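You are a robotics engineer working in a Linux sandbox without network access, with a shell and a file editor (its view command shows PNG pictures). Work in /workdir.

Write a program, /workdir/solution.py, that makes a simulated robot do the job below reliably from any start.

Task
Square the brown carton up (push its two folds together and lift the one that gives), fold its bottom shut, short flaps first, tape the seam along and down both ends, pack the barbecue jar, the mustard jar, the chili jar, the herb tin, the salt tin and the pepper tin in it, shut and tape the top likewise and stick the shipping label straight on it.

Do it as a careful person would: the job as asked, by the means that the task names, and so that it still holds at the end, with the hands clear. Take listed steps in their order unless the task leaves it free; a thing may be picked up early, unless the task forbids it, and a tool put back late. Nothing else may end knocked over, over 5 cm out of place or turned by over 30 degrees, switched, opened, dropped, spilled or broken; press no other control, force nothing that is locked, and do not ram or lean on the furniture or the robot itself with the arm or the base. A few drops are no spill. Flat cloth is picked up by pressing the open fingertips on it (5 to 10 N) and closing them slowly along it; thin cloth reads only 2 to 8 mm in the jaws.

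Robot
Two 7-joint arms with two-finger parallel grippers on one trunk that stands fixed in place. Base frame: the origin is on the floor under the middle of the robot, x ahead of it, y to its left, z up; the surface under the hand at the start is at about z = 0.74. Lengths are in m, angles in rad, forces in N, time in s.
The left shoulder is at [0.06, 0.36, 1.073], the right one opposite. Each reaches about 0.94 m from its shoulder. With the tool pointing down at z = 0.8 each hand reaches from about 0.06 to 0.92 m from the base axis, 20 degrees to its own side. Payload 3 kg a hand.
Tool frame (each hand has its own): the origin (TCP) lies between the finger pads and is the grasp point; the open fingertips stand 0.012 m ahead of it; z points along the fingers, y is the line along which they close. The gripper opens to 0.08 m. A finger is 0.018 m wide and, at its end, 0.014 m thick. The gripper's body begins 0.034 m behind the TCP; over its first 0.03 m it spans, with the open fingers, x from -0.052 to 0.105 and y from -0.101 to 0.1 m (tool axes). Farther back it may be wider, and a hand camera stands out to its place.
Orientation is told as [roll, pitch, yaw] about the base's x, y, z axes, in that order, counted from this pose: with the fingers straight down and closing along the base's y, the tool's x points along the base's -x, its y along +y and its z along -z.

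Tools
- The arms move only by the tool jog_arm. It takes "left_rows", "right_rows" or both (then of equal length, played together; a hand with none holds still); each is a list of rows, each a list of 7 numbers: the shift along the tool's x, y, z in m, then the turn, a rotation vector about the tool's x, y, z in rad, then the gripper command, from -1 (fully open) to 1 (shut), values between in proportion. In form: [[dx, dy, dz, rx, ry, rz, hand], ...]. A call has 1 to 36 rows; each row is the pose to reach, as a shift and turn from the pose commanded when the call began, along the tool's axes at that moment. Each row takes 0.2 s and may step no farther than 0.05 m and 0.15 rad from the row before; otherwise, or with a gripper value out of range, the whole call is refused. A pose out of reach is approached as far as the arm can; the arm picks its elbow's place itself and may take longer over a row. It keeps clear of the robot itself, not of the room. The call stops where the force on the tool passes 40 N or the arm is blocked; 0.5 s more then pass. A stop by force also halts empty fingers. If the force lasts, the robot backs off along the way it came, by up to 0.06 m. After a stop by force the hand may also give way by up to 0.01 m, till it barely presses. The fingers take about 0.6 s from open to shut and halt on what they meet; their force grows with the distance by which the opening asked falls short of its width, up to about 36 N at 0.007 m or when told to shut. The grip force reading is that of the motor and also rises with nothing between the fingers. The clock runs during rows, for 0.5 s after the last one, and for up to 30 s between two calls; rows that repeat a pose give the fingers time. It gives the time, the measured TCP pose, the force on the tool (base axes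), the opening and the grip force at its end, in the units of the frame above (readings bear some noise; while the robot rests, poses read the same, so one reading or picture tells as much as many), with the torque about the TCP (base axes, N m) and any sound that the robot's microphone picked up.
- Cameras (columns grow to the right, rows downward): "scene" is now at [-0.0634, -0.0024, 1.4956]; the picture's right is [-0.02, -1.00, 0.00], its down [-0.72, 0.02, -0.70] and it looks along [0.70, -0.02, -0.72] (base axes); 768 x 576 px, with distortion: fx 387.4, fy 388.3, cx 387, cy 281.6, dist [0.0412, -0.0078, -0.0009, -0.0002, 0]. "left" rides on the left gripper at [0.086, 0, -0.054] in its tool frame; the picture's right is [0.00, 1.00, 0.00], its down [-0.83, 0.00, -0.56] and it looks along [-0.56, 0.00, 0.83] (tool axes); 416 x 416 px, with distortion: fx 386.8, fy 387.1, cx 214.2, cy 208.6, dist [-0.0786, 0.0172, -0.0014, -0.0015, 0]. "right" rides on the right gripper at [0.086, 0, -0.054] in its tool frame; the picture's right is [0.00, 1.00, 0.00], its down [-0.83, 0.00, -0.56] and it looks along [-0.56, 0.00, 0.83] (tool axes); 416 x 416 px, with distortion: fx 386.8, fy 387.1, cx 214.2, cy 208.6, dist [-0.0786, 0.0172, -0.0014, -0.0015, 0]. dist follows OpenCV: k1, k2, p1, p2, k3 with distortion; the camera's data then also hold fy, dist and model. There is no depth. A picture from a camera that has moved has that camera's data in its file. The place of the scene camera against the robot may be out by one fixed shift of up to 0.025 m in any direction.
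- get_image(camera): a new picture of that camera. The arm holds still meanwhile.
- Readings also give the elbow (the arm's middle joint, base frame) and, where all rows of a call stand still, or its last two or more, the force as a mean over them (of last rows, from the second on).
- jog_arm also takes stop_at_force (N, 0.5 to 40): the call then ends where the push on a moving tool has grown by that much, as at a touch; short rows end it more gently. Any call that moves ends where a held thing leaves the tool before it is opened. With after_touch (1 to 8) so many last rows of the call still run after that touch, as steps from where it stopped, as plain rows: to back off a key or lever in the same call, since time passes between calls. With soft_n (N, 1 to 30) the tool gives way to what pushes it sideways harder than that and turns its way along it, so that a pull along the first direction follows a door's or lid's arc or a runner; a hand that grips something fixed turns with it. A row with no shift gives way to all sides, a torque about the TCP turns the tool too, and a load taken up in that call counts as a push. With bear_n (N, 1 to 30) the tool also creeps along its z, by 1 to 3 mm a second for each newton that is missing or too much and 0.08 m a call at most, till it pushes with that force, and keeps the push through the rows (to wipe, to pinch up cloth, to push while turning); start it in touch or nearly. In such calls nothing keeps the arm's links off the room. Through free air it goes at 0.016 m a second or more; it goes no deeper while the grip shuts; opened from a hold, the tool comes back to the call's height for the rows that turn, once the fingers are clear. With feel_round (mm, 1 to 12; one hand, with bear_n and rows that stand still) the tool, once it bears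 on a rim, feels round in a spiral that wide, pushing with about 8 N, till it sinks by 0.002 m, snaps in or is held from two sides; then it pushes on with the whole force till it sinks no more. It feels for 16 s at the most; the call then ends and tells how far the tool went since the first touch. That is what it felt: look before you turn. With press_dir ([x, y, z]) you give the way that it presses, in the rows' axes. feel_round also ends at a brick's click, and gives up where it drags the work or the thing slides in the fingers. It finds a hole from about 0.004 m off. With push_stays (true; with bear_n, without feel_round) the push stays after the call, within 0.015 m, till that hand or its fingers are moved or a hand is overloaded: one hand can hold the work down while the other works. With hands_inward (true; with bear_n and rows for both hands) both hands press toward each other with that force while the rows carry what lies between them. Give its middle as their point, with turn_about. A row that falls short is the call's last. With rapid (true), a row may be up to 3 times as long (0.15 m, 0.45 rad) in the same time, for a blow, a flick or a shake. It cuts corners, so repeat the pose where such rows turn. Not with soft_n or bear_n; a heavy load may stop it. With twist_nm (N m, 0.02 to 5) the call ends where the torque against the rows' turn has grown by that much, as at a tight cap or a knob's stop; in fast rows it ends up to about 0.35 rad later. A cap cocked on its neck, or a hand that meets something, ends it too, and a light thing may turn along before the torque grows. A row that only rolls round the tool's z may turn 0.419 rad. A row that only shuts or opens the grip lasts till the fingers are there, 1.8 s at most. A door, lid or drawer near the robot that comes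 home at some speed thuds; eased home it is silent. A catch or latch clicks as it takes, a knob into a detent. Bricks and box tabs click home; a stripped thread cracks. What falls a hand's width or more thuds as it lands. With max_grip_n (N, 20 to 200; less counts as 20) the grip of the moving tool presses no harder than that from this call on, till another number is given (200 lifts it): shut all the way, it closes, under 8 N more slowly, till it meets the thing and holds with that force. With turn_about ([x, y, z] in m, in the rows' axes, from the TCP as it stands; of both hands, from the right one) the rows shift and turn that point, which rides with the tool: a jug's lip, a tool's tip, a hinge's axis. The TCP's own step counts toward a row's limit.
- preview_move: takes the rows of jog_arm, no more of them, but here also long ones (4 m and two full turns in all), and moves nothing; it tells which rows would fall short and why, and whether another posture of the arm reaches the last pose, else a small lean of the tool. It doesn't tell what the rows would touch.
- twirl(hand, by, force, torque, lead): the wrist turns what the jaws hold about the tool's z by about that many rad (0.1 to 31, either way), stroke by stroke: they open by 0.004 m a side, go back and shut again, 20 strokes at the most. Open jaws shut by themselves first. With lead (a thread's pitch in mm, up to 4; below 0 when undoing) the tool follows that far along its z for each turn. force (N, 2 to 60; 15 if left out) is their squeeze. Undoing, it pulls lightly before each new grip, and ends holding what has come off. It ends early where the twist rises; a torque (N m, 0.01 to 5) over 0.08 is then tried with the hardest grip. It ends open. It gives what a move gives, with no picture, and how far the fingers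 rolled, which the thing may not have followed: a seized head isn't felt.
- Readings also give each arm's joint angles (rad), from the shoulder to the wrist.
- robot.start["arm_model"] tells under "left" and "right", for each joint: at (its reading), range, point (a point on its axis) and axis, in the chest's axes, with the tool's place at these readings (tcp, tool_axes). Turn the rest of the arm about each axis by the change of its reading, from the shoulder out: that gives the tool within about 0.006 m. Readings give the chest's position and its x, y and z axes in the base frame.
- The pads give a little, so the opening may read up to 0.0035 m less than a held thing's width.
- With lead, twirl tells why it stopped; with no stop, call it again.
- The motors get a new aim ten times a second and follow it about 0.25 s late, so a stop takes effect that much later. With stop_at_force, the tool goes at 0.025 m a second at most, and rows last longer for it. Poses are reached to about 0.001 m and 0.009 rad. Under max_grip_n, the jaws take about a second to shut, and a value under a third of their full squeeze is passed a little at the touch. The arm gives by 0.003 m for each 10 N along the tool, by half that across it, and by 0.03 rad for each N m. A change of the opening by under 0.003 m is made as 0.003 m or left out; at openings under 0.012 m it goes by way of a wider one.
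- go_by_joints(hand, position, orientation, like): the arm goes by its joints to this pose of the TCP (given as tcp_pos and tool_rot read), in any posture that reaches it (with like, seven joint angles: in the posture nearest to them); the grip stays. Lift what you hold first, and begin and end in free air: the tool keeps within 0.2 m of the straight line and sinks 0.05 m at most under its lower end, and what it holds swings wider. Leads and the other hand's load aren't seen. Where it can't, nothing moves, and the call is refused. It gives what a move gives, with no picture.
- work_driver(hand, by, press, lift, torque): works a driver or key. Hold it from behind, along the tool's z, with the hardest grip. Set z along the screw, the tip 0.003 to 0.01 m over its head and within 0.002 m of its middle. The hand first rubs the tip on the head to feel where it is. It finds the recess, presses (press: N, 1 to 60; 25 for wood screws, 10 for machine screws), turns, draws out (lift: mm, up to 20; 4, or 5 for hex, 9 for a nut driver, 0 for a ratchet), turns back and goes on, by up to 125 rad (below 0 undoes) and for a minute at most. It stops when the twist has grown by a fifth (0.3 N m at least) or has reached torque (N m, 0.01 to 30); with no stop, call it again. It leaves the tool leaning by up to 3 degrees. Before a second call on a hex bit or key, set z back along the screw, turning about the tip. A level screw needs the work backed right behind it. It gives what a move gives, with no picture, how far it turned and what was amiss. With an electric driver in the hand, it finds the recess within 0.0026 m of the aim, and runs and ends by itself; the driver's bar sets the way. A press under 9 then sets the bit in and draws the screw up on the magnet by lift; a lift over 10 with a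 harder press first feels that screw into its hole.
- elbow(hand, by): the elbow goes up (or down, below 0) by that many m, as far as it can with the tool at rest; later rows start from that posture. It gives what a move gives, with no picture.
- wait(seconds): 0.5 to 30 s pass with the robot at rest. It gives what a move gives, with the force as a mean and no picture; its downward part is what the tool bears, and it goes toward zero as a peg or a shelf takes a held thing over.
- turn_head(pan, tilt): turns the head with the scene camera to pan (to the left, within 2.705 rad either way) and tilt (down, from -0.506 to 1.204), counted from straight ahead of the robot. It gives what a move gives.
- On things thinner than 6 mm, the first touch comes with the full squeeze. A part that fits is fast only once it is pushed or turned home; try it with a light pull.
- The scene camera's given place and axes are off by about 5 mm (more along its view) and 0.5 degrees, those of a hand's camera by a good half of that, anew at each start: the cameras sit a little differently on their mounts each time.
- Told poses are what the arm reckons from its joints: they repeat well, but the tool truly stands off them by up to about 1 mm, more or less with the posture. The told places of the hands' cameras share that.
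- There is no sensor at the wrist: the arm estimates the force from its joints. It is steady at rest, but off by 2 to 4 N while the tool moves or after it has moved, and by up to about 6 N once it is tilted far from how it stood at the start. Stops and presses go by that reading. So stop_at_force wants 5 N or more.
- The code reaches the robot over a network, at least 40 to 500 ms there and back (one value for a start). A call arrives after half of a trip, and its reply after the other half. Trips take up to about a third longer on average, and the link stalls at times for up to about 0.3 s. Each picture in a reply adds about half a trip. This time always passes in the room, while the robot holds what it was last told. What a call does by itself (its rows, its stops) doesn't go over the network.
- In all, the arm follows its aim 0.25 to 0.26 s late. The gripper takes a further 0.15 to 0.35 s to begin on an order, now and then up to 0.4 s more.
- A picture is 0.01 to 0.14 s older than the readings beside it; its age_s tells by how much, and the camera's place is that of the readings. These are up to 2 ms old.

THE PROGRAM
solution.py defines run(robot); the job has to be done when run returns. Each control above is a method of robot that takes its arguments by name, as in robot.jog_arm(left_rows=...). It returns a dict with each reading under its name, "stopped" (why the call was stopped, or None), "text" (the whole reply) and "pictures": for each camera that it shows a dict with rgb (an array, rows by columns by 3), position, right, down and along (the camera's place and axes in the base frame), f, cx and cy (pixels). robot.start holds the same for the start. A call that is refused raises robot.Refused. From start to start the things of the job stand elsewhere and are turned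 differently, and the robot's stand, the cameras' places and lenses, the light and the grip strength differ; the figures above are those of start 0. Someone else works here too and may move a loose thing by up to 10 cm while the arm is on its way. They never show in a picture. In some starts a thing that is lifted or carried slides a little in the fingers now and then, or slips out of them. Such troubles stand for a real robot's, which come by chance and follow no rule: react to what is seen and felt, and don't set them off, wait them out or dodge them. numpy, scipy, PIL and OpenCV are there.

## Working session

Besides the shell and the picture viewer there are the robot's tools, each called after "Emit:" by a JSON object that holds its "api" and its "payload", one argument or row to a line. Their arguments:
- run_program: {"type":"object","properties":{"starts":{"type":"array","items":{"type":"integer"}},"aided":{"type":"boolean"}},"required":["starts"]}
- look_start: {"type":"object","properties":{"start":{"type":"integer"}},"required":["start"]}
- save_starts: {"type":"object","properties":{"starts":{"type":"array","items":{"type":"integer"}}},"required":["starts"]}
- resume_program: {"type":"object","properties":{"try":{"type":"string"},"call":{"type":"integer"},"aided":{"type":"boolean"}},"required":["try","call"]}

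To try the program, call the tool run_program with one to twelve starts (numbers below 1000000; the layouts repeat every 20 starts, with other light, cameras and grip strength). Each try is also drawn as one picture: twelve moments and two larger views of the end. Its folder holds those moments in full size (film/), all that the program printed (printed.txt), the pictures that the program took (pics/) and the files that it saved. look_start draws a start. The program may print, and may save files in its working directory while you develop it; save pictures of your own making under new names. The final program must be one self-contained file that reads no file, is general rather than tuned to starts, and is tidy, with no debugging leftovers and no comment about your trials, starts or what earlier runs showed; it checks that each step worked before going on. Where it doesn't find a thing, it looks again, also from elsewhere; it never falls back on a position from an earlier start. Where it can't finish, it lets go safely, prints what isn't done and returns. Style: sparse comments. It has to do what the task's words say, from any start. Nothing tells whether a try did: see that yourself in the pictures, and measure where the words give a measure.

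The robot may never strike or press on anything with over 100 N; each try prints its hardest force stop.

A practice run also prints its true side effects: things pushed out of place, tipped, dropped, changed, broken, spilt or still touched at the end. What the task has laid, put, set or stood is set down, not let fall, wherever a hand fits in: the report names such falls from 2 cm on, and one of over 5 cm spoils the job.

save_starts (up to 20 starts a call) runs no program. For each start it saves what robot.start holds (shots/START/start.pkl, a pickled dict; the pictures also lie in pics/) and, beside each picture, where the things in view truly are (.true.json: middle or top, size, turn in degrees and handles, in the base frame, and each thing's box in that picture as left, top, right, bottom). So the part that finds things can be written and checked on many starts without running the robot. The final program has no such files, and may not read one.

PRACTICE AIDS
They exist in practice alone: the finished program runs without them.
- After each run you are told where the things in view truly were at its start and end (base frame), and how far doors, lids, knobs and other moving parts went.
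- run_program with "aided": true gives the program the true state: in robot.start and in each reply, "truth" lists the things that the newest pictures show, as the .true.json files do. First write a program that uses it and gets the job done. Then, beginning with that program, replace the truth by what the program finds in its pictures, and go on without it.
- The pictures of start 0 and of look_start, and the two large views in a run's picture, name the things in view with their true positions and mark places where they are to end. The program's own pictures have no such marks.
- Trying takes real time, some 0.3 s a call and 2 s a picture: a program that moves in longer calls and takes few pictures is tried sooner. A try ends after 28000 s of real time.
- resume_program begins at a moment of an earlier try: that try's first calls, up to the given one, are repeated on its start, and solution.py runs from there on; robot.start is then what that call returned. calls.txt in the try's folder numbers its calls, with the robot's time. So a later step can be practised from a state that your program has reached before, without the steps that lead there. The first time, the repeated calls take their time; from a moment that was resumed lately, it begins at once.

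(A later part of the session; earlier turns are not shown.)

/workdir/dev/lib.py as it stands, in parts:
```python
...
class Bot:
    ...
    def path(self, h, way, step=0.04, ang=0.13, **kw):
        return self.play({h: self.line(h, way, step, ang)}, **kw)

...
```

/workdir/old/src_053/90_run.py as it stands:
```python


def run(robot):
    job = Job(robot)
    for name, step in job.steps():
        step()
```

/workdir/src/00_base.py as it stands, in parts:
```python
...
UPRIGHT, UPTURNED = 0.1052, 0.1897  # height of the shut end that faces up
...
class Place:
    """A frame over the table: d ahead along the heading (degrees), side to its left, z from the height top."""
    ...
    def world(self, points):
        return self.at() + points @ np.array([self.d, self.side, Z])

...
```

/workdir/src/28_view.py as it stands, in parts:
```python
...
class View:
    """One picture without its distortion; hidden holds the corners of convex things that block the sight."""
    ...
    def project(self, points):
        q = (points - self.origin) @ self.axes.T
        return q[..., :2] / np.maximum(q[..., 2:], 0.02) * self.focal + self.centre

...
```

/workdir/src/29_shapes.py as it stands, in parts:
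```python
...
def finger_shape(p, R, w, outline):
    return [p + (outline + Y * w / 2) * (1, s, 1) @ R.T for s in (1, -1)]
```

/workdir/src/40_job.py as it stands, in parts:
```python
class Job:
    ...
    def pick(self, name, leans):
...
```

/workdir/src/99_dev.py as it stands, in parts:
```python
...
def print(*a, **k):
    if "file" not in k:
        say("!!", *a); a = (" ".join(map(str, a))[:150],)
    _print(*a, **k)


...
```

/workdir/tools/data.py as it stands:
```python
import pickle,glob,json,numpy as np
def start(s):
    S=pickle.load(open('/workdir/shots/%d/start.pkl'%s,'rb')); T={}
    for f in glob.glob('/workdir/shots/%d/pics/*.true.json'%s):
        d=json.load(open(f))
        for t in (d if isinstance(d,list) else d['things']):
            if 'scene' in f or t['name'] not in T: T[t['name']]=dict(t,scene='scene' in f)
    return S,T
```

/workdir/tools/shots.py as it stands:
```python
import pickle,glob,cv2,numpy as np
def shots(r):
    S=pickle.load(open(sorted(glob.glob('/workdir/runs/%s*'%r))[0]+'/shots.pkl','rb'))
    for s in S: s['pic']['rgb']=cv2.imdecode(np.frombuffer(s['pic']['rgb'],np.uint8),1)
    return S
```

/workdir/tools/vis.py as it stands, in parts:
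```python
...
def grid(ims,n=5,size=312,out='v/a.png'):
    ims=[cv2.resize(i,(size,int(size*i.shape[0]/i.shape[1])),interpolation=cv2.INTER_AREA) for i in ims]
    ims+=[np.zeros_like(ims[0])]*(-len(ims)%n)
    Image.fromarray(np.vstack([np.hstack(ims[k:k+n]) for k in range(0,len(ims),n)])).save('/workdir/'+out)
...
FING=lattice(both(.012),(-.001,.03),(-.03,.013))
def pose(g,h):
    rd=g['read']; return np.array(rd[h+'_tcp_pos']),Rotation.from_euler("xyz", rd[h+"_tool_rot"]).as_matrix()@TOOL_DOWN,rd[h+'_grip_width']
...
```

```bash
cd /workdir && sed -n 331,640p src/40_job.py && cat src/90_run.py src/99_dev.py
```

```text
        def sweep(degrees, press):
            bot.play({"right": [squaring(flat, deg, press)[1] for deg in degrees]})

        left, right = squaring(flat, 2, firm=0.7)
        outside = moved(left, flat.side * 0.022), moved(right, -flat.side * 0.022)
        bot.travel(*(raised(pose, 0.16) for pose in outside))
        bot.go(*(raised(pose, 0.02) for pose in outside))
        bot.go(*outside, step=0.01)
        bot.go(left, right, step=0.003)
        squeeze = (bot.force("left") - bot.force("right")) @ flat.side / 2
        if squeeze < 12:
            raise Trouble("the hands didn't meet the carton's folds")
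        firm = min(0.7 + (32 - squeeze) / 40, 1.2)
        rising = [squaring(flat, deg, firm=firm) for deg in np.r_[2, 2, 2, 3.5:14:1.5, 16:107:3]]
        bot.play(dict(zip(HANDS, zip(*rising))))
        bot.go(right=squaring(flat, 107, 0.005)[1], step=0.002)
        p = bot.p["left"]
        bot.go([p + flat.side * 0.03 + Z * 0.02, p + flat.side * 0.07 + Z * 0.1,
                (p + flat.side * 0.22 + Z * 0.24, down(-45))])
        sweep(np.r_[110:134:3], 0.005)
        bot.wait(28)  # the creases need time to take the bend
        sweep(np.r_[131:99:-3], 0.001)
        sweep(np.r_[98:87:-3], -0.004)
        p = bot.p["right"]
        bot.go(right=[p - flat.side * 0.05 + Z * 0.03, p - flat.side * 0.08 + Z * 0.1], step=0.015)
        self.box = Place(*flat.at(0, FOLD - 0.11 - HALF_L)[:2], flat.heading)
        self.find_tube()

    def carry(self, keys, tilt, w, step=0.02):
        """Both hands' pinch through keys of (x, y, z, heading, half the gap, roll)."""
        rows = [pinching(k[:3], -Place(0, 0, k[3]).side, k[4], k[5], tilt, w)
                for k in blend(keys, (step, step, step, 3, 0.004, 6))]
        self.bot.play(dict(zip(HANDS, zip(*rows))))

    def turn_over(self, start, end, headings, half, rolls, height, w):
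        """Pinches the carton at start, rolls it at that height and sets it down with the pinch at end."""
        bot, tilt = self.bot, 12
        wide, tight = half + 0.022, half - 0.007

        def key(p, k, gap, z=None):
            return (*p[:2], p[2] if z is None else z, headings[k], gap, rolls[k])

        beside = pinching(start, -Place(0, 0, headings[0]).side, wide, rolls[0], tilt, w)
        bot.travel(*(raised(pose, 0.2) for pose in beside))
        bot.elbows_up()
        bot.go(*beside)
        self.carry([key(start, 0, wide), key(start, 0, tight)], tilt, w)
        self.carry([key(start, 0, tight), key(start, 0, tight, start[2] + 0.02), key(start, 0, tight, TABLE + height),
                    key(end, 1, tight, TABLE + height)], tilt, w, 0.012)
        bot.elbows_up()
        self.carry([key(end, 1, tight, TABLE + height), key(end, 1, tight, end[2] + 0.012)], tilt, w, 0.012)
        self.carry([key(end, 1, tight, end[2] + 0.012), key(end, 1, tight, end[2] - 0.002)], tilt, w, 0.003)
        self.carry([key(end, 1, tight, end[2] - 0.002), key(end, 1, wide)], tilt, w)
        bot.shift(Z * 0.2, Z * 0.2)

    def stand_up(self):
        site, height = self.site, 0.135
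        if not self.box.top:
            self.find_tube()
            tube, ahead = self.box, height - HALF_W - CARD
            self.turn_over(tube.at(z=height), vec(site.x + ahead, site.y, TABLE + FLAP + CARD / 2 + WALL / 2),
                           (tube.heading, 0), HALF_L + CARD, (55, -35), 0.21, 0.05)
            self.box = Place(site.x, site.y, 90, UPTURNED, STANDING)
        self.find_box()

    def line_up(self):
        """By the two short flaps."""
        bot, site = self.bot, self.site

        def hold(box, w, up=0.0):
            return [(box.at(s * (HALF_L + CARD / 2), 0, 0.061 + up), axes(-Z, s * box.side), w) for s in (1, -1)]

        self.find_box()
        path = [Place(*k, UPTURNED, STANDING) for k in blend([self.box.key(), site.key()], (0.015, 0.015, 5))]
        bot.travel(*hold(self.box, 0.04, 0.08))
        bot.go(*hold(self.box, 0.04), step=0.02)
        bot.grip(SHUT, SHUT)
        bot.play(dict(zip(HANDS, zip(*(hold(box, SHUT) for box in path)))))
        bot.grip(0.03, 0.03)
        self.box = path[-1]
        self.find_box()
        if self.box.gap(site) > 0.02 or abs(self.box.heading - site.heading) > 6:
            raise Trouble("the carton didn't come along")

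    def flip(self):
        site, height = self.site, 0.104
        if self.box.top == UPTURNED:
            self.find_box()
            box = self.box
            self.turn_over(box.at(z=height - box.top), site.at(z=UPTURNED - height), (box.heading, site.heading),
                           HALF_W + CARD, (180, 0), 0.2, 0.07)
            self.box = Place(*site.key(), UPRIGHT, STANDING)
        self.find_box()

    # Flaps

    def flare(self, kind):
        bot = self.bot
        keys = [(12, 0.068, 12), (-60, 0.068, 0), (-108 if kind == "long" else -118, 0.06, 0)]
        arcs = [flap_arc(hinge, keys, inside=True) for hinge in hinges(self.box, kind)]
        bot.travel(*(raised(arc[0], 0.05) for arc in arcs))
        bot.go(*(arc[:1] + arc + arc[-1:] * 8 for arc in arcs), step=0.02)
        bot.go(*(raised(arc[-1], 0.12)[0] + n * 0.025 for arc, (_, n) in zip(arcs, hinges(self.box, kind))))

    def fold_short(self, deep):
        bot, pair = self.bot, hinges(self.box, "short")
        arcs = [flap_arc(hinge, [(min(rest, 0) - 3, 0.066, 0), (10, 0.066, 5), (55, 0.062, 10), (deep, 0.052, 15)])
                for hinge, rest in zip(pair, self.box.flaps[2:])]
        n = min(map(len, arcs))
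        arcs = [[arc[k] for k in np.linspace(0, len(arc) - 1, n).round().astype(int)] for arc in arcs]
        outside = [moved(arc[0], -inward * 0.014) for arc, (_, inward) in zip(arcs, pair)]
        bot.travel(*(raised(pose, 0.05) for pose in outside))
        bot.go(*outside, step=0.02)
        bot.go(*arcs, step=0.02)
        bot.wait(20)
        bot.go(*(flap_arc(hinge, [(deep, 0.052, 15), (45, 0.062, 10)]) for hinge in pair))

    def fold_long(self):
        """The left hand keeps the short flaps down until the right long flap lies on them."""
        bot, box = self.bot, self.box
        pair = hinges(box, "long")
        end = (90, 0.056, 42)
        arcs = [flap_arc(hinge, [(rest - 2, 0.064, 20), (0, 0.064, 30), (40, 0.056, 42), end])
                for hinge, rest in zip(pair, box.flaps[:2])]
        outside = [moved(arc[0], -inward * 0.025) for arc, (_, inward) in zip(arcs, pair)]
        holder = fingers(box.at(0, 0.045, -0.009), -box.side, 10, OPEN)
        bot.travel(raised(holder, 0.1), raised(outside[1], 0.07))
        bot.go(raised(holder, 0.06), outside[1], step=0.025)
        bot.go(holder, step=0.01)
        bot.go(right=arcs[1], step=0.015)
        bot.go([moved(holder, Z * 0.075 + box.side * 0.015), raised(outside[0], 0.08), outside[0]])
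        bot.go(arcs[0], step=0.015)
        bot.wait(25)
        bot.go(*(flap_arc(hinge, [end, (20, 0.058, 42)]) for hinge in pair))

    def expect(self, state, what):
        self.find_box(state)
        if np.any(abs(self.box.flaps - state) > (18, 18, 28, 28)):
            raise Trouble("the flaps aren't " + what)

    def shut(self, deep):
        self.find_box()
        if min(self.box.flaps[:2]) < 26:
            if max(self.box.flaps[:2]) > -42:
                self.flare("long")
                self.expect((*FLARED[:2], *self.box.flaps[2:]), "out of the way")
            if min(self.box.flaps[2:]) < 36:
                self.fold_short(deep)
                self.expect(TUCKED, "tucked in")
            self.fold_long()
            self.expect(FOLDED, "folded")

    def open_top(self):
        self.find_box()
        if max(self.box.flaps[:2]) > -42:
            self.flare("long")
            self.expect((*FLARED[:2], *self.box.flaps[2:]), "open")
        self.flare("short")
        self.expect(OPENED, "open")

    # Tape

    def grip_gun(self, height):
        bot = self.bot
        bot.go(right=(self.gun.at(z=0.066), down(self.gun.heading), 0.06))
        bot.go(right=self.gun.at(z=height), stop_at_force=15)
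        bot.grip(right=SHUT)
        if not 0.014 < bot.width("right") < 0.028:
            raise Trouble("missed the tape gun")

    def slide_gun(self, to):
        """Moves the gun over the table by the top of its handle, where the hand passes over the label feeder."""
        bot, height = self.bot, FEEDER - 0.03
        self.grip_gun(height)
        bot.go(right=(to.at(z=height), down(to.heading)), step=0.008, angle=0.06)
        bot.grip(right=0.06)
        self.gun = to

    def feeder_overlap(self, gun):
        s, l = gun.local(self.label.world(lattice(about(0.026, 0.06, 0.01), about(0, 0.06, 0.01), [0])))
        return max(0.0, 0.11 + l[abs(s) < 0.045].max(initial=-1.0))

    def take_gun(self):
        self.find_label()
        self.find_gun()
        self.gun_home, aside = self.gun_home or self.gun, self.feeder_overlap(self.gun)
        if aside:
            self.slide_gun(Place(*self.gun.at(0, aside)[:2], self.gun.heading))
            self.find_gun()
        self.grip_gun(GUN_MID)
        self.bot.go(right=self.gun.at(z=self.box.top + 0.13), step=0.03)

    def return_gun(self):
        bot, home = self.bot, self.gun_home
        gun = self.gun = Place(*home.at(0, self.feeder_overlap(home))[:2], home.heading)
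        bot.travel(right=(gun.at(z=self.box.top + 0.1), down(gun.heading)))
        bot.go(right=gun.at(z=GUN_MID + 0.018))
        bot.go(right=gun.at(z=GUN_MID - 0.002), step=0.003, stop_at_force=8, may_stop=True)
        bot.grip(right=0.06)
        if gun.gap(home) > 0.015:
            self.slide_gun(home)

    def tidy_gun(self):
        def astray():
            self.find_gun()
            return self.gun.gap(self.gun_home) > 0.025 or abs(self.gun.heading - self.gun_home.heading) > 12

        if astray():
            self.take_gun()
            self.return_gun()
            if astray():
                raise Trouble("it isn't in its place")
        self.gun_home = None

    def press_seam(self):
        """Two fingers bring both long flaps down, closing with their arc so that they don't shove the box."""
        bot, box = self.bot, self.box
        rest = min(*box.flaps[:2], 80)
        r = float(np.clip((HALF_W + CARD * cos(rest) - 0.038) / sin(rest), 0.055, 0.072))
        arc = [(box.at(-0.07, 0, TIP + r * cos(deg) + CARD * (sin(deg) - 1)), axes(-Z, -box.d),
                2 * (HALF_W - r * sin(deg) + CARD * cos(deg))) for deg in np.linspace(rest, 93, 16)]
        bot.travel(raised(arc[0], 0.06))
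        bot.go(raised(arc[0], 0.012), step=0.02)
        bot.go(arc[0], step=0.005)
        bot.play({"left": [(p, R, w) for (p, R, _), (_, _, w) in zip(arc, arc[1:] + arc[-1:])]})
        bot.bear("left", 16, stays=True)

    def hold_box(self):
        """Beside the seam, out of the gun's way."""
        bot, box = self.bot, self.box
        pose = fingers(box.at(0, 0.06, 0.005), -box.side, 35, 0.075)
        bot.go([bot.p["left"] + Z * 0.03, moved(pose, Z * 0.06 + box.side * 0.05), raised(pose, 0.008)])
        bot.go(pose, step=0.004)
        bot.bear("left", 20, stays=True)

    def is_taped(self):
        """Along the seam and down both ends."""
        self.find_box()
        bot, box = self.bot, self.box
        if min(box.flaps) < 80:
            return False
        bot.travel(*((box.at(s * 0.2, 0, 0.13), axes(-Z, s * box.d)) for s in (1, -1)))
        views = self.eyes.look(*HANDS)
        parts = [lattice(about(0, 0.11, 0.005), both(0.008), [0]),
                 *(lattice([s], both(0.008), about(-0.024, 0.016, 0.004)) for s in both(HALF_L + CARD))]
        return all(self.eyes.taped(views, box.world(part)) > 0.9 for part in parts)

    def tape(self):
        bot = self.bot
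        if self.is_taped():
            return
        self.stand_beside(self.box)
        self.press_seam()
        self.find_box(CLOSED, ["right"])
        self.take_gun()
        strip = TapeRun(bot, self.box)
        strip.start()
        self.hold_box()
        strip.along()
        strip.finish()
        bot.shift(left=Z * 0.1 + self.box.side * 0.05)
        self.return_gun()
        if not self.is_taped():
            raise Trouble("the tape doesn't cover the seam and both ends")

    # Label

    def take_label(self):
        bot = self.bot
        self.find_label()
        label = self.label
        edge = label_pose(label.at(0.007 - LABEL_L / 2, 0, FEEDER + 0.011), label.heading, 42, 0.04)
        bot.travel(right=moved(edge, Z * 0.08 - label.d * 0.04))
        bot.go(right=[moved(edge, -label.d * 0.04)] * 2 + [edge], step=0.015)
        bot.go(right=[(None, None, w) for w in (0.03, 0.02, 0.01, SHUT, SHUT)])
        bot.go(right=[edge[0] + Z * z - label.d * back for z, back in ((0.02, 0.005), (0.06, 0.01), (0.2, 0.02))], step=0.01)
        self.eyes.look("right", "scene")

    def stick_label(self):
        bot = self.bot
        self.find_box()
        box = self.box
        self.take_label()
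        far = box.at(LABEL_L / 2 + 0.008, -0.04)

        def laying(up, pitch, r=0.112):
            return label_pose(far + r * (Z * sin(up) - box.d * cos(up)) - Z * 0.001, box.heading, pitch, SHUT)

        pin = fingers(far - box.d * 0.02 + Z * 0.003, -box.d, 15)
        bot.travel(moved(pin, Z * 0.1 + box.d * 0.08 + box.side * 0.05))
        bot.repose("right", *raised(laying(66, 56), 0.08)[:2], -0.3)
        bot.go(right=raised(laying(66, 56), 0.02))
        bot.go(right=[laying(66, 56), laying(45, 56), laying(25, 56, 0.109)], step=0.008)
        bot.go(raised(pin, 0.015))
        bot.go(pin, step=0.005)
        bot.bear("left", 10, stays=True)
        bot.grip(right=0.012)
        bot.shift(right=-box.d * 0.025, step=0.003)
        bot.shift(right=Z * 0.1 - box.d * 0.03 - box.side * 0.1)
        bot.travel(right=(vec(0.35, -0.45, 1.1), down()))
        dabs = []
        for s in np.arange(0.011, LABEL_L, 0.0185):
            pose = fingers(far - box.d * s, -box.d, 0, 0.025)
            dabs += [raised(pose, 0.012), raised(pose, -0.003), raised(pose, -0.003), raised(pose, 0.012)]
        bot.go([raised(pin, 0.015)] + dabs, step=0.008)
        self.find_box()
        self.eyes.label(self.eyes.look(*HANDS), Place(*self.box.at(0, -0.04)[:2], self.box.heading), UPRIGHT, 0.06)


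def run(robot):
    job = Job(robot)
    steps = job.steps()
    for k, (name, step) in enumerate(steps):
        if not job.attempt(name, step):
            print("Not done: " + ", ".join(name for name, _ in steps[k:]))
            return


# ---- practice overlay ----
import pickle, traceback, types, copy
DEV = types.SimpleNamespace(calls=0, truth={}, log=[], shots=[], step="", f=None, scores=[], share=0)
np.set_printoptions(precision=3, suppress=True, linewidth=220)


def say(*a):
    DEV.f.write(" ".join(map(str, a)) + "\n"); DEV.f.flush()


_call = Bot.call
def call(self, name, **kw):
    DEV.calls += 1
    rep = _call(self, name, **kw)
    if name == "get_image":
        for t in rep.get("truth") or []:
            DEV.truth[t["name"]] = dict(t, call=DEV.calls)
        pic = {k: v for k, v in rep["pictures"][kw["camera"]].items()}
        DEV.shots.append(dict(step=DEV.step, call=DEV.calls, cam=kw["camera"], pic=pic, truth=rep.get("truth"),
                              read={k: v for k, v in self.last.items() if k.startswith(("left_", "right_"))}))
        return rep
    fr = [f for f in traceback.extract_stack() if f.filename == __file__ or "solution" in f.filename]
    where = ">".join("%s:%d" % (f.name, f.lineno) for f in fr if f.name in Job.__dict__)[-40:]
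    line = "%4d %6.1f %-40s" % (DEV.calls, self.last["clock"], where)
    for h in HANDS:
        if h + "_rows" in kw or kw.get("hand") == h or name == "wait":
            line += " | %s %s F%s w%.4f q%s" % (h[0], self.pos(h), np.round(self.force(h)).astype(int), self.width(h), np.round(self.joints(h), 1))
    extra = [l for l in rep["text"].splitlines() if not l.startswith(("left_", "right_", "clock", "chest", "head", "stops so far")) and "joints allow" not in l]
    say(line.replace("  ", " "), *(" >> " + e[:170] for e in extra))
    return rep
Bot.call = call


def tr(name):
    return DEV.truth.get(name)


def true_flaps():
    return " ".join("%s=%g" % ("".join(w[0] for w in n.split()[2:]), t["now"]) for n, t in sorted(DEV.truth.items()) if "now" in t and DEV.calls - t["call"] < 2 and abs(t["now"]) > 1.5 and abs(t["now"] - 90) > 1.5)


def true_place(kind, guess, args):
    fresh = lambda n: tr(n) if tr(n) and DEV.calls - tr(n)["call"] < 2 else None
    t = fresh({"gun": "red tape gun", "label": "shipping label", "leaflet": "leaflet", "item": guess}.get(kind, "brown carton inside")) if kind != "table" else None
    if not t:
        return None
    if kind == "flat":
        h = t["yaw"] + 90; return Place(*Place(*t["top"][:2], h).at(0.045, -0.085)[:2], h)
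    if kind == "tube":
        h = t["yaw"] + 90; return Place(*Place(*t["top"][:2], h).at(0.045)[:2], h)
    if kind == "box":
        return Place(*t["top"][:2], (t["yaw"] - guess.heading + 90) % 180 - 90 + guess.heading)
    if kind == "gun":
        return Place(*Place(*t["handles"][0][:2], t["yaw"]).at(0.04)[:2], t["yaw"])
    if kind == "leaflet":
        return Place(*Place(*t["centre"][:2], t["yaw"] + 90).at(-0.075)[:2], t["yaw"] + 90)
    return Place(*t["centre"][:2], t["yaw"] + 90 if kind == "label" else 0)


_search, _locate, _fit = search, locate, fit
def search(*a, **k):
    r = _search(*a, **k); DEV.scores.append("S%.2f" % r[1]); return r
def locate(*a, **k):
    r = _locate(*a, **k); DEV.scores.append("L%.2f" % r[1]); return r
def fit(*a, **k):
    r = _fit(*a, **k); DEV.share = r[1]; return r


def watch(kind):
    plain = getattr(Eyes, kind)
    def finder(self, views, guess, *a, **k):
        DEV.scores = []
        f = plain(self, views, guess, *a, **k)
        t = true_place(kind, guess, a)
        if DEV.shots:
            for s in DEV.shots[-len(views):]:
                s.update(what=kind, guess=guess if isinstance(guess, str) else (guess.key(), guess.top, guess.flaps), shifts=copy.deepcopy(self.shifts), white=dict(self.white))
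        err = "" if not (f and t) else "err %d mm %.1f deg" % (f.gap(t) * 1000, (f.heading - t.heading + 90) % 180 - 90)
        bad = f and t and f.gap(t) > (0.005 if views[0].on_hand and kind != "tube" else 0.02)
        if f or kind != "item" or (t and len(a[0]) > 3000):
            say("   see", kind, guess if kind == "item" else "", np.array(f.key()) if f else "NONE", *DEV.scores[-2:], "%.2f" % DEV.share, err, "BAD" if bad else "",
                *((np.round(f.flaps), "|", true_flaps()) if f and kind == "box" else ()))
        return f
    setattr(Eyes, kind, finder)
for kind in ("table", "flat", "tube", "box", "gun", "label", "leaflet", "item"):
    watch(kind)

_taped = Eyes.taped
def taped(self, views, points):
    r = _taped(self, views, points); say("   see taped %.2f" % r); DEV.shots[-1]["what"] = DEV.shots[-2]["what"] = "tails"; return r
Eyes.taped = taped

_print = print
def print(*a, **k):
    if "file" not in k:
        say("!!", *a); a = (" ".join(map(str, a))[:150],)
    _print(*a, **k)


def freeze(job):
    def plain(o):
        return {k: (("Place", v.x, v.y, v.heading, v.top, v.flaps) if isinstance(v, Place) else v) for k, v in vars(o).items() if k not in ("bot", "eyes", "robot", "arm", "last")}
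    return pickle.dumps(dict(job=plain(job), eyes=plain(job.eyes), bot=plain(job.bot), arm={h: vars(a) for h, a in job.bot.arm.items()}, truth=DEV.truth, calls=DEV.calls))


def thaw(job, blob):
    d = pickle.loads(blob)
    for o, n in ((job, "job"), (job.eyes, "eyes"), (job.bot, "bot")):
        for k, v in d[n].items():
            setattr(o, k, Place(*v[1:]) if isinstance(v, tuple) and len(v) == 6 and v[0] == "Place" else v)
    for h in HANDS:
        vars(job.bot.arm[h]).update(d["arm"][h])
    DEV.truth, DEV.calls = d["truth"], d["calls"]


def run(robot):
    DEV.f = open("log.txt", "w")
    if RESUME:
        robot.start.setdefault("arm_model", pickle.loads(RESUME)["model"])
        for k in ("chest position", "chest axes"):
            robot.start.setdefault(k, pickle.loads(RESUME)[k])
    job = Job(robot)
    states, first = {}, 0
    keep = {"model": robot.start["arm_model"], **{k: robot.start[k] for k in ("chest position", "chest axes")}}
    if RESUME:
        d = pickle.loads(RESUME); first = d["index"]; thaw(job, d["state"])
    try:
        for i, (name, step) in enumerate(job.steps()):
            if i < first:
                continue
            states[i] = dict(index=i, state=freeze(job), calls=DEV.calls, **keep)
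            if i > LAST:
                break
            DEV.step = name; say("=== %d %s (after call %d)" % (i, name, DEV.calls))
            if not job.attempt(name, step):
                raise Trouble("gave up")
        print("END", DEV.step)
    except Exception as e:
        say(traceback.format_exc()); print("FAILED in", DEV.step, repr(e)[:200])
        try:
            for c in ("scene", "left", "right"):
                job.bot.call("get_image", camera=c)
            say("   ", true_flaps())
        except Exception:
            pass
    pickle.dump(states, open("states.pkl", "wb"))
    for s in DEV.shots:
        s["pic"]["rgb"] = cv2.imencode(".png", np.asarray(s["pic"]["rgb"], np.uint8))[1].tobytes()
    pickle.dump(DEV.shots, open("shots.pkl", "wb"))
```

```bash
cd /workdir && cat tools/vis.py tools/ed.py tools/log.sh build.py; grep -E "see |!!" runs/054_start1/log.txt | cut -c1-200; grep -E "see |!!" runs/054_start2/log.txt | cut -c1-160
```

```text
"""offline helpers: the program's namespace and true models"""
import sys,glob,pickle; sys.path.insert(0,'/workdir/tools')
from shots import *
from data import start
from PIL import Image
exec(''.join(open(f).read() for f in sorted(glob.glob('/workdir/src/[0-9]*.py')) if 'dev' not in f and '90_' not in f))
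np.set_printoptions(precision=3,suppress=True,linewidth=200)
def T(s): return {t['name']:t for t in s['truth'] or []}
def grid(ims,n=5,size=312,out='v/a.png'):
    ims=[cv2.resize(i,(size,int(size*i.shape[0]/i.shape[1])),interpolation=cv2.INTER_AREA) for i in ims]
    ims+=[np.zeros_like(ims[0])]*(-len(ims)%n)
    Image.fromarray(np.vstack([np.hstack(ims[k:k+n]) for k in range(0,len(ims),n)])).save('/workdir/'+out)
from functools import partial
FING=lattice(both(.012),(-.001,.03),(-.03,.013))
def pose(g,h):
    rd=g['read']; return np.array(rd[h+'_tcp_pos']),Rotation.from_euler("xyz", rd[h+"_tool_rot"]).as_matrix()@TOOL_DOWN,rd[h+'_grip_width']
def calib(S):
    W={};SH={h:[] for h in HANDS}
    for g in S:
        h=g['cam']; W.setdefault(h,whiteness(g['pic']['rgb']))
        if h!='scene' and pose(g,h)[2]>0.074:
            v=View(g['pic'],W[h],np.zeros(3)); parts=finger_shape(*pose(g,h),PAD_OUTLINE)
            q,sh=fit([v],'dark',lambda *t:[p-np.array(t)@v.axes for p in parts],(0,0,0),(.004,.004,.006)); SH[h].append([*q,sh])
    return W,{h:np.array(a) for h,a in SH.items()}
def draw(v,P,col='card, tape'):
    im=(np.clip(v.rgb*200,0,255)).astype(np.uint8); im[...,2]=np.maximum(im[...,2]*.6,v.layer(col)*160); im[v.seen==0]//=2
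    mix,n=v.outline(P)
    for p in mix@v.project(np.vstack(P)): cv2.circle(im,tuple(int(a) for a in p.round()),1,(0,255,0),-1)
    return im
RUNS=['053_start0','053_start4','053_start6','053_start9','047_start11']
def groups(r):
    S=shots(r); W,SH=calib(S); C={h:np.median(a[a[:,3]>=np.median(a[:,3]),:3],0) for h,a in SH.items()}; k=0
    while k<len(S):
        s=S[k]; grp=[s]
        if k+1<len(S) and S[k+1].get('what')==s.get('what') and S[k+1]['call']==s['call']+1: grp.append(S[k+1])
        k+=len(grp); t={}
        for g in grp: t.update(T(g))
        if s['cam']=='scene' or 'what' not in s: continue
        yield s,t,[View(g['pic'],W[g['cam']],C[g['cam']],finger_shape(*pose(g,g['cam']),FING)) for g in grp]
def sub(f,a,b):
    f='/workdir/src/'+{'B':'10_bot.py','P':'20_poses.py','J':'40_job.py','C':'00_base.py','E':'30_eyes.py','D':'99_dev.py','R':'90_run.py'}.get(f,f)
    s=open(f).read(); assert s.count(a)==1,(f,a,s.count(a)); open(f,'w').write(s.replace(a,b))
def span(f,a,b,new):
    f='/workdir/src/'+{'B':'10_bot.py','P':'20_poses.py','J':'40_job.py','C':'00_base.py','E':'30_eyes.py','D':'99_dev.py','R':'90_run.py'}.get(f,f)
    s=open(f).read(); assert s.count(a)==1,(f,a,s.count(a)); i=s.index(a); j=s.index(b,i+len(a)) if b else len(s); open(f,'w').write(s[:i]+new+s[j:])
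#!/bin/bash
# log.sh RUN [from-call] [to-call] [width]
f=$(ls -d /workdir/runs/$1*/ | head -1)log.txt
awk -v a=${2:-0} -v b=${3:-9999} '{ if ($1 ~ /^[0-9]+$/) c=$1; if (c>=a && c<=b) print }' $f | grep -v '^ *File\|^ *~\|\^\^\|^Traceback' | sed 's/  */ /g; s/\[ /[/g; s/ \]/]/g; s/\([ \[-]\)0\./\1./g; s/[^ ]*>\([a-z_]*:[0-9]*\) /\1 /; s/the force on the tool changed by as much as was asked.*/TOUCH/' | cut -c1-${4:-230}
#!/usr/bin/env python3
"""build.py [final] [-t] [-r RUN:STEP] [-l LAST] [-x extra.py]"""
import argparse,glob,pickle,py_compile
ap=argparse.ArgumentParser(); ap.add_argument('final',nargs='?'); ap.add_argument('-t',action='store_true'); ap.add_argument('-r'); ap.add_argument('-l',type=int,default=99); ap.add_argument('-x')
a=ap.parse_args()
src=''.join(open(f).read() for f in sorted(glob.glob('/workdir/src/[0-9]*.py')) if 'dev' not in f)
if not a.final:
    blob=None
    if a.r:
        r,i=a.r.split(':'); d=sorted(glob.glob('/workdir/runs/%s*'%r))[0]
        st=pickle.load(open(d+'/states.pkl','rb'))[int(i)]; blob=pickle.dumps(st); print('resume',d.split('/')[-1],'call',st['calls'])
    src+='\n\nTRUE_EYES=%r\nLAST=%d\nRESUME=%r\n'%(a.t,a.l,blob)+open('/workdir/src/99_dev.py').read()
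    if a.x: src+=open(a.x).read()
open('/workdir/solution.py','w').write(src); py_compile.compile('/workdir/solution.py',doraise=True)
   see flat  [ 0.588 -0.035  5.582] L0.97 S0.65 0.65 err 14 mm -0.4 deg 
   see flat  [ 0.576 -0.045  5.718] L0.53 S0.68 0.67 err 2 mm -0.3 deg 
   see table  [ 0.382 -0.138 -0.422] L0.60 S0.59 0.59  
   see gun  [ 0.571 -0.421 -7.064] S1.00 1.00  
   see leaflet  NONE L0.56 1.00  
   see leaflet  NONE L0.56 1.00  
   see leaflet  [ 0.85  -0.002  5.   ] L0.60 1.00  
   see label  [ 0.619 -0.566 -7.856] S0.92 0.92 err 7 mm 1.1 deg 
   see item barbecue jar [0.435 0.186 0.   ] L0.99 0.88 err 1 mm 0.0 deg 
   see item mustard jar [0.773 0.131 0.   ] L0.87 0.79 err 0 mm 0.0 deg 
   see item chili jar [0.612 0.215 0.   ] L0.99 0.75 err 1 mm 0.0 deg 
   see item herb tin [0.476 0.411 0.   ] L0.98 0.71 err 5 mm 0.0 deg 
   see item salt tin [0.516 0.242 0.   ] L0.99 0.71 err 2 mm 0.0 deg 
   see item pepper tin [0.659 0.363 0.   ] L1.00 0.71 err 6 mm 0.0 deg 
   see item barbecue jar [0.435 0.184 0.   ] L0.75 0.55 err 1 mm 0.0 deg 
   see item chili jar [0.61  0.214 0.   ] L1.00 0.67 err 1 mm 0.0 deg 
   see item salt tin [0.514 0.24  0.   ] L0.99 0.78 err 0 mm 0.0 deg 
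   see item mustard jar [0.771 0.132 0.   ] L0.72 0.63 err 1 mm 0.0 deg 
   see item chili jar [0.61  0.214 0.   ] L1.00 0.92 err 1 mm 0.0 deg 
   see item barbecue jar [0.434 0.185 0.   ] L1.00 0.74 err 1 mm 0.0 deg 
   see item mustard jar [0.77  0.131 0.   ] L1.00 1.00 err 1 mm 0.0 deg 
   see flat  [ 0.577 -0.048  5.732] L0.52 S0.67 0.67 err 3 mm -0.3 deg 
   see flat  [ 0.573 -0.048  1.024] L0.53 S0.71 0.71 err 2 mm 0.0 deg 
   see tube  [ 0.573 -0.082  1.179] L0.85 S0.74 0.74 err 3 mm 0.2 deg 
   see tube  [ 0.574 -0.082  1.122] S0.76 0.76 err 4 mm 0.1 deg 
   see box  [ 0.57  -0.032 90.722] S0.94 0.94 err 2 mm -0.3 deg  [ 1.  0.  1. -1.] | 
   see box  [ 0.57  -0.032 90.677] S0.93 0.93 err 1 mm -0.3 deg  [-0.  0.  1. -2.] | 
   see box  [ 0.571 -0.03  21.083] S0.89 0.89 err 1 mm 0.1 deg  [-1. -1.  0.  0.] | 
   see box  [ 0.571 -0.03  21.089] S0.89 0.89 err 1 mm 0.1 deg  [-2. -1. -0.  1.] | 
   see box  [ 0.572 -0.031 21.225] S0.95 0.95 err 1 mm 0.2 deg  [-61. -59.  -0.   1.] | bbf=-59.4 fbf=-60
   see box  [ 0.573 -0.031 21.47 ] S0.94 0.94 err 2 mm 0.5 deg  [-61. -59.  40.  57.] | bbf=-59.3 fbf=-59.9 lbf=65 rbf=65.1
   see box  [ 0.576 -0.027 20.928] S0.91 0.91 err 3 mm -0.1 deg  [44. 43. 90. 90.] | bbf=43.3 bw=92.1 fbf=43.1 lw=87.9 rw=87.9
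   see box  [ 0.576 -0.027 21.054] S0.89 0.89 err 3 mm 0.1 deg  [44. 43. 90. 90.] | bbf=43.3 bw=92.1 fbf=43.1 lw=87.9 rw=87.9
   see box  [ 0.574 -0.026 21.054] S0.80 0.80 err 5 mm 0.1 deg BAD [90. 90. 90. 90.] | bw=92.2 rw=87.8
   see label  [ 0.625 -0.568 -8.603] L0.68 S0.70 0.70 err 0 mm 0.4 deg 
   see gun  [ 0.574 -0.424 -7.309] S0.98 0.98  
   see gun  [ 0.579 -0.39  -6.606] S0.99 0.99  
   see box  [ 0.576 -0.024 21.881] S0.89 0.89 err 3 mm -0.1 deg  [90. 90. 90. 90.] | bw=92.2 lw=87.8 rw=87.8
   see taped 1.00
   see taped 0.72
!! tape the bottom: the tape doesn't cover the seam and both ends
   see box  [ 0.576 -0.024 21.963] S0.88 0.88 err 3 mm -0.0 deg  [90. 89. 90. 90.] | bw=92.2 lw=87.8 rw=87.8
   see taped 1.00
   see taped 0.39
   see box  [ 0.575 -0.024 21.732] L0.86 S0.74 0.74 err 5 mm -0.3 deg BAD [90. 90. 90. 90.] | bw=92.2 rw=87.8
   see label  [ 0.625 -0.569 -8.54 ] L0.69 S0.67 0.67 err 0 mm 0.5 deg 
   see gun  [ 0.576 -0.424 -6.911] S0.99 0.99  
   see gun  [ 0.581 -0.391 -6.693] S1.00 1.00  
   see box  [ 0.578 -0.022 22.516] S0.89 0.89 err 4 mm 0.5 deg  [90. 90. 90. 90.] | bw=92.2 lw=87.8 rw=87.8
   see taped 1.00
   see taped 0.44
!! tape the bottom: the tape doesn't cover the seam and both ends
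   see box  [ 0.578 -0.022 22.525] S0.89 0.89 err 4 mm 0.5 deg  [91. 90. 90. 90.] | bw=92.2 lw=87.8 rw=87.8
   see taped 1.00
   see taped 0.39
   see box  [ 0.577 -0.023 22.252] L0.86 S0.75 0.74 err 4 mm 0.3 deg  [90. 90. 90. 90.] | bw=92.2 rw=87.8
   see label  [ 0.626 -0.569 -8.558] L0.67 S0.67 0.67 err 0 mm 0.4 deg 
   see gun  [ 0.575 -0.425 -7.25 ] S0.99 0.99  
   see gun  [ 0.58  -0.389 -6.732] S0.99 0.99  
   see box  [ 0.578 -0.021 23.085] S0.87 0.87 err 3 mm 0.1 deg  [90. 90. 90. 90.] | bw=92.2 lw=87.8 rw=87.8
   see taped 1.00
   see taped 0.56
!! tape the bottom: the tape doesn't cover the seam and both ends
   see box  [ 0.578 -0.02  22.95 ] S0.91 0.91 err 4 mm -0.0 deg  [90. 90. 90. 90.] | bw=92.2 lw=87.8 rw=87.8
   see taped 1.00
   see taped 0.61
   see box  [ 0.577 -0.02  22.772] S0.77 0.77 err 4 mm -0.2 deg  [90. 90. 90. 90.] | bw=92.2 rw=87.8
   see label  [ 0.626 -0.569 -8.597] L0.67 S0.67 0.67 err 0 mm 0.4 deg 
   see gun  [ 0.575 -0.425 -7.124] S0.99 0.99  
   see gun  [ 0.58  -0.39  -6.709] S0.98 0.98  
   see box  [ 0.579 -0.019 23.556] S0.91 0.91 err 3 mm 0.6 deg  [90. 90. 90. 90.] | bw=92.2 lw=87.8 rw=87.8
   see taped 1.00
   see taped 0.61
!! tape the bottom: the tape doesn't cover the seam and both ends
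!! FAILED in tape the bottom Trouble('gave up')
   see flat  [0.546 0.045 0.202] S0.94 0.94 err 12 mm 0.2 deg 
   see flat  [0.534 0.047 0.491] L0.52 S0.69 0.69 err 3 mm 0.5 deg 
   see table  [ 0.334 -0.004 -0.218] L0.52 S0.55 0.55  
   see gun  [ 0.48  -0.291  9.479] L0.94 S1.00 1.00  
   see leaflet  NONE L0.56 1.00  
   see leaflet  NONE L0.57 1.00  
   see leaflet  NONE L0.57 1.00  
   see leaflet  NONE L0.55 1.00  
!! find the things: can't find the leaflet
   see flat  [0.534 0.046 0.367] S1.00 1.00 err 3 mm 0.4 deg 
   see flat  [0.535 0.047 0.655] L0.52 S0.74 0.74 err 2 mm 0.7 deg 
   see table  [ 0.334 -0.004 -0.187] L0.51 S0.54 0.54  
   see gun  [ 0.48  -0.29   9.872] L0.90 S0.98 0.98  
   see leaflet  NONE L0.55 0.98  
   see leaflet  NONE L0.55 0.98  
   see leaflet  NONE L0.56 0.98  
   see leaflet  NONE L0.56 0.98  
!! find the things: can't find the leaflet
   see flat  [0.534 0.046 0.424] S1.00 1.00 err 3 mm 0.4 deg 
   see flat  [0.534 0.047 0.712] S0.77 0.77 err 3 mm 0.7 deg 
   see table  [ 0.334 -0.004 -0.198] L0.51 S0.55 0.55  
   see gun  [ 0.48  -0.29   9.713] L0.93 S0.98 0.98  
   see leaflet  NONE L0.56 0.98  
   see leaflet  NONE L0.54 0.98  
   see leaflet  NONE L0.58 0.98  
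   see leaflet  NONE L0.56 0.98  
!! find the things: can't find the leaflet
   see flat  [0.534 0.047 0.336] S1.00 1.00 err 3 mm 0.3 deg 
   see flat  [0.534 0.047 0.578] L0.52 S0.70 0.70 err 3 mm 0.6 deg 
   see table  [ 0.334 -0.004 -0.184] L0.51 S0.55 0.55  
   see gun  [ 0.48  -0.29   9.445] L0.85 S1.00 1.00  
   see leaflet  NONE L0.56 1.00  
   see leaflet  NONE L0.56 1.00  
   see leaflet  NONE L0.56 1.00  
   see leaflet  NONE L0.56 1.00  
!! find the things: can't find the leaflet
!! FAILED in find the things Trouble('gave up')
```

```bash
cd /workdir && cat tools/shots.py; cat > /tmp/t1.py <<'E'
import sys; sys.path.insert(0,'/workdir/tools')
from vis import *
S=shots('054_start1')
tl=[s for s in S if s.get('what')=='tails']
ims=[s['pic']['rgb'] for s in tl[:4]]
grid(ims,2,600)
E
python3 /tmp/t1.py
```

```text
import pickle,glob,cv2,numpy as np
def shots(r):
    S=pickle.load(open(sorted(glob.glob('/workdir/runs/%s*'%r))[0]+'/shots.pkl','rb'))
    for s in S: s['pic']['rgb']=cv2.imdecode(np.frombuffer(s['pic']['rgb'],np.uint8),1)
    return S
```

View /workdir/v/a.png

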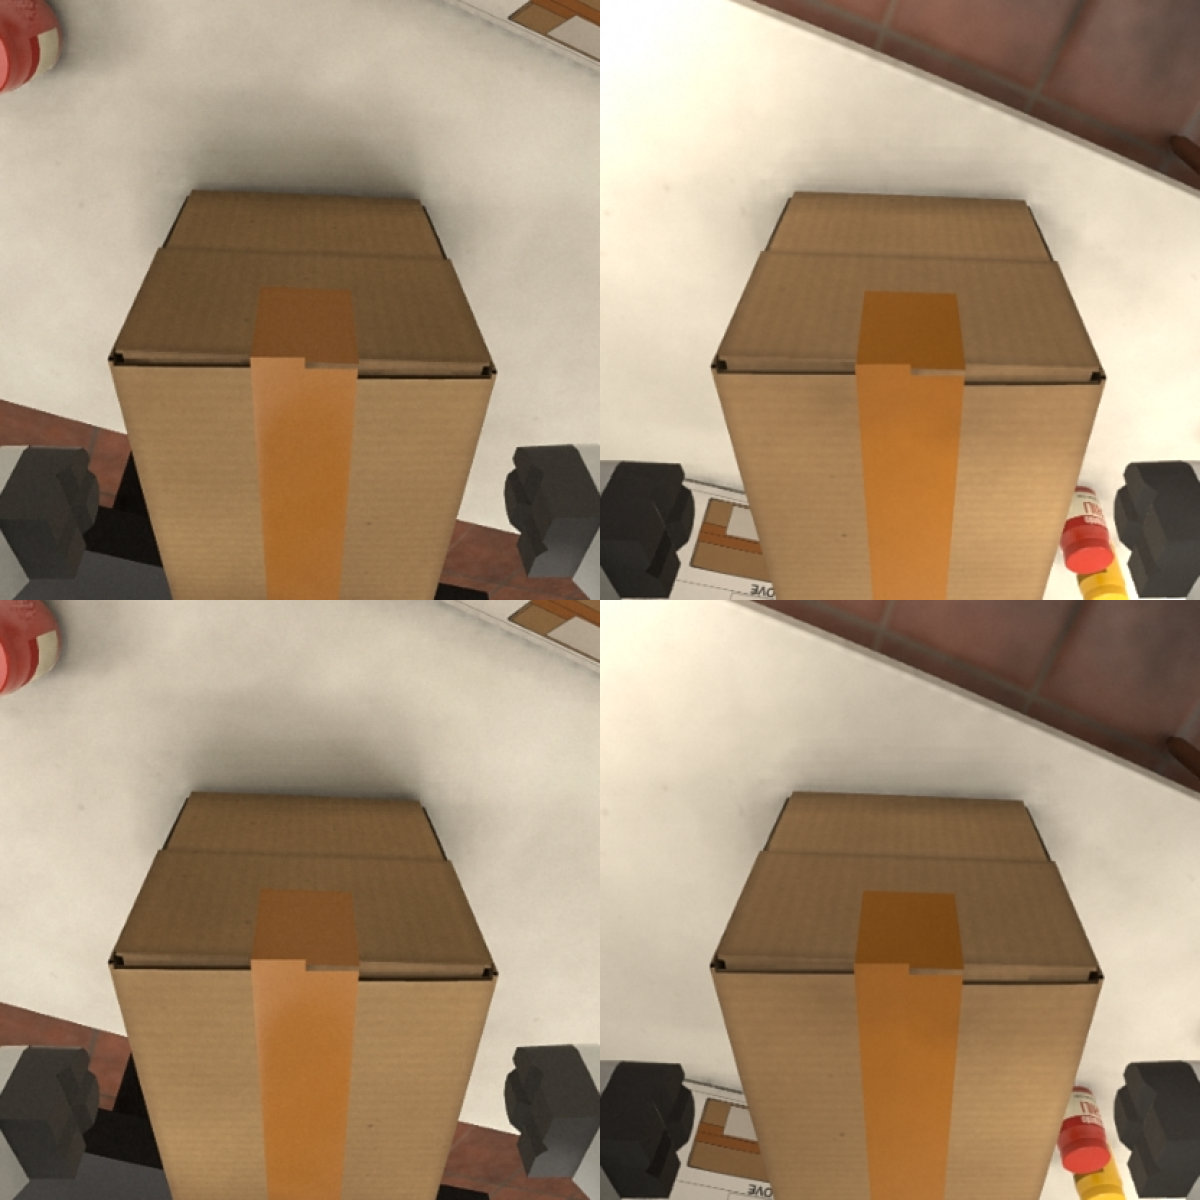

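```bash
cd /workdir && cat > /tmp/t1.py <<'E'
import sys; sys.path.insert(0,'/workdir/tools')
from vis import *
S=shots('054_start1')
tl=[s for s in S if s.get('what')=='tails']
box=Place(0.576,-0.024,21.9,UPTURNED)
for s in tl[:4]:
    h=s['cam']; sh=s['shifts'][h] if 'shifts' in s else None
    prev=[g for g in S if 'shifts' in g and g['call']<s['call']][-1]
    shifts=prev['shifts'][h]; best=sorted(shifts)[len(shifts)//2:]
    v=View(s['pic'],prev['white'][h],np.median(best,axis=0)[1:],finger_shape(*pose(s,h),FING))
    e=1 if h=='right' else -1
    print(h,prev['white'][h])
    for sgn in (1,-1):
      for nm,P in (('top',[(sgn*a,0,0) for a in (0.11,0.07,0.03,0)]),('wall',[(sgn*0.1237,0,-z) for z in (0.01,0.03,0.05,0.07)])):
        P=np.array(P)
        for l in (0.01,0.045,-0.045):
            px=v.project(box.world(P+Y*l))
            print(sgn,nm,l,v.pick(v.seen,px),np.round(v.pick(v.tint,px).T,2).tolist())
E
python3 /tmp/t1.py | head -30
```

```text
left [217. 205. 184.]
1 top 0.01 [1 1 1 1] [[0.33000001311302185, -0.44999998807907104], [0.38999998569488525, -0.6499999761581421], [0.38999998569488525, -0.699999988079071], [0.38999998569488525, -0.75]]
1 top 0.045 [1 1 1 1] [[0.18000000715255737, -0.2800000011920929], [0.1899999976158142, -0.28999999165534973], [0.18000000715255737, -0.30000001192092896], [0.18000000715255737, -0.28999999165534973]]
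1 top -0.045 [1 1 1 1] [[0.18000000715255737, -0.28999999165534973], [0.1899999976158142, -0.30000001192092896], [0.1899999976158142, -0.30000001192092896], [0.1899999976158142, -0.30000001192092896]]
1 wall 0.01 [1 1 1 1] [[0.3700000047683716, -0.550000011920929], [0.3799999952316284, -0.5299999713897705], [0.38999998569488525, -0.5400000214576721], [0.23999999463558197, -0.3499999940395355]]
1 wall 0.045 [1 1 1 1] [[0.2199999988079071, -0.3499999940395355], [0.23000000417232513, -0.36000001430511475], [0.23000000417232513, -0.3700000047683716], [0.2199999988079071, -0.36000001430511475]]
1 wall -0.045 [1 1 1 1] [[0.2199999988079071, -0.3400000035762787], [0.20999999344348907, -0.3700000047683716], [0.23999999463558197, -0.3499999940395355], [0.23000000417232513, -0.36000001430511475]]
-1 top 0.01 [0 1 1 1] [[0.3700000047683716, -0.6200000047683716], [0.3700000047683716, -0.6499999761581421], [0.38999998569488525, -0.75], [0.38999998569488525, -0.75]]
-1 top 0.045 [0 1 1 1] [[0.1899999976158142, -0.3100000023841858], [0.1899999976158142, -0.30000001192092896], [0.17000000178813934, -0.28999999165534973], [0.18000000715255737, -0.28999999165534973]]
-1 top -0.045 [0 1 1 1] [[0.20999999344348907, -0.28999999165534973], [0.20000000298023224, -0.28999999165534973], [0.20000000298023224, -0.28999999165534973], [0.1899999976158142, -0.30000001192092896]]
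-1 wall 0.01 [0 1 1 1] [[0.3700000047683716, -0.6100000143051147], [0.3799999952316284, -0.6600000262260437], [0.38999998569488525, -0.7200000286102295], [0.4000000059604645, -0.7400000095367432]]
-1 wall 0.045 [0 1 1 1] [[0.1899999976158142, -0.3100000023841858], [0.20000000298023224, -0.28999999165534973], [0.18000000715255737, -0.3100000023841858], [0.18000000715255737, -0.28999999165534973]]
-1 wall -0.045 [0 1 1 1] [[0.20999999344348907, -0.30000001192092896], [0.20000000298023224, -0.3100000023841858], [0.1899999976158142, -0.28999999165534973], [0.1899999976158142, -0.28999999165534973]]
right [229.762 216.487 193.   ]
1 top 0.01 [0 0 1 1] [[0.36000001430511475, -0.5899999737739563], [0.36000001430511475, -0.5899999737739563], [0.3700000047683716, -0.6399999856948853], [0.3799999952316284, -0.6899999976158142]]
1 top 0.045 [0 0 1 1] [[0.1899999976158142, -0.27000001072883606], [0.1899999976158142, -0.27000001072883606], [0.1899999976158142, -0.27000001072883606], [0.18000000715255737, -0.2800000011920929]]
1 top -0.045 [0 0 1 1] [[0.18000000715255737, -0.2800000011920929], [0.1899999976158142, -0.2800000011920929], [0.1899999976158142, -0.2800000011920929], [0.20000000298023224, -0.28999999165534973]]
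1 wall 0.01 [0 0 1 1] [[0.36000001430511475, -0.5899999737739563], [0.36000001430511475, -0.5899999737739563], [0.3700000047683716, -0.6100000143051147], [0.3799999952316284, -0.6800000071525574]]
1 wall 0.045 [0 0 1 1] [[0.1899999976158142, -0.27000001072883606], [0.1899999976158142, -0.27000001072883606], [0.1899999976158142, -0.2800000011920929], [0.1899999976158142, -0.27000001072883606]]
1 wall -0.045 [0 0 1 1] [[0.1899999976158142, -0.2800000011920929], [0.1899999976158142, -0.2800000011920929], [0.1899999976158142, -0.28999999165534973], [0.20000000298023224, -0.2800000011920929]]
-1 top 0.01 [1 1 1 1] [[0.4099999964237213, -0.75], [0.4000000059604645, -0.7799999713897705], [0.4000000059604645, -0.75], [0.3799999952316284, -0.6899999976158142]]
-1 top 0.045 [1 1 1 1] [[0.20000000298023224, -0.2800000011920929], [0.1899999976158142, -0.2800000011920929], [0.18000000715255737, -0.2800000011920929], [0.18000000715255737, -0.2800000011920929]]
-1 top -0.045 [1 1 1 1] [[0.20000000298023224, -0.2800000011920929], [0.20000000298023224, -0.28999999165534973], [0.20000000298023224, -0.28999999165534973], [0.20000000298023224, -0.28999999165534973]]
-1 wall 0.01 [1 1 1 1] [[0.4399999976158142, -0.9800000190734863], [0.4399999976158142, -0.9700000286102295], [0.4300000071525574, -0.9300000071525574], [0.20999999344348907, -0.30000001192092896]]
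-1 wall 0.045 [1 1 1 1] [[0.20999999344348907, -0.28999999165534973], [0.20000000298023224, -0.30000001192092896], [0.20999999344348907, -0.30000001192092896], [0.20999999344348907, -0.30000001192092896]]
-1 wall -0.045 [1 1 1 1] [[0.20999999344348907, -0.2800000011920929], [0.20999999344348907, -0.30000001192092896], [0.20999999344348907, -0.30000001192092896], [0.20999999344348907, -0.30000001192092896]]
left [217. 205. 184.]
1 top 0.01 [1 1 1 1] [[0.3199999928474426, -0.4300000071525574], [0.3799999952316284, -0.6800000071525574], [0.38999998569488525, -0.699999988079071], [0.38999998569488525, -0.75]]
1 top 0.045 [1 1 1 1] [[0.1899999976158142, -0.2800000011920929], [0.1899999976158142, -0.28999999165534973], [0.18000000715255737, -0.28999999165534973], [0.18000000715255737, -0.30000001192092896]]
1 top -0.045 [1 1 1 1] [[0.18000000715255737, -0.28999999165534973], [0.1899999976158142, -0.28999999165534973], [0.1899999976158142, -0.30000001192092896], [0.18000000715255737, -0.28999999165534973]]Exception ignored on flushing sys.stdout:
BrokenPipeError: [Errno 32] Broken pipe
```

```bash
cd /workdir && cat tools/data.py; ls tools; cat > /tmp/t2.py <<'E'
import sys; sys.path.insert(0,'/workdir/tools')
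from vis import *
ims=[]
for r in ('054_start1','054_start2'):
    S=shots(r); s=[g for g in S if g['cam']=='scene'][1]
    ims.append(cv2.resize(s['pic']['rgb'][0:330,130:640],None,fx=2,fy=2))
    print([t for t in s['truth'] if 'leaf' in t['name']])
Image.fromarray(np.vstack(ims)).save('v/a.png')
E
python3 /tmp/t2.py
```

```text
import pickle,glob,json,numpy as np
def start(s):
    S=pickle.load(open('/workdir/shots/%d/start.pkl'%s,'rb')); T={}
    for f in glob.glob('/workdir/shots/%d/pics/*.true.json'%s):
        d=json.load(open(f))
        for t in (d if isinstance(d,list) else d['things']):
            if 'scene' in f or t['name'] not in T: T[t['name']]=dict(t,scene='scene' in f)
    return S,T
cam.py
data.py
ed.py
fake.py
grid.py
last.sh
log.sh
montage.py
off.py
pics.py
shots.py
vis.py
[]
[]
```

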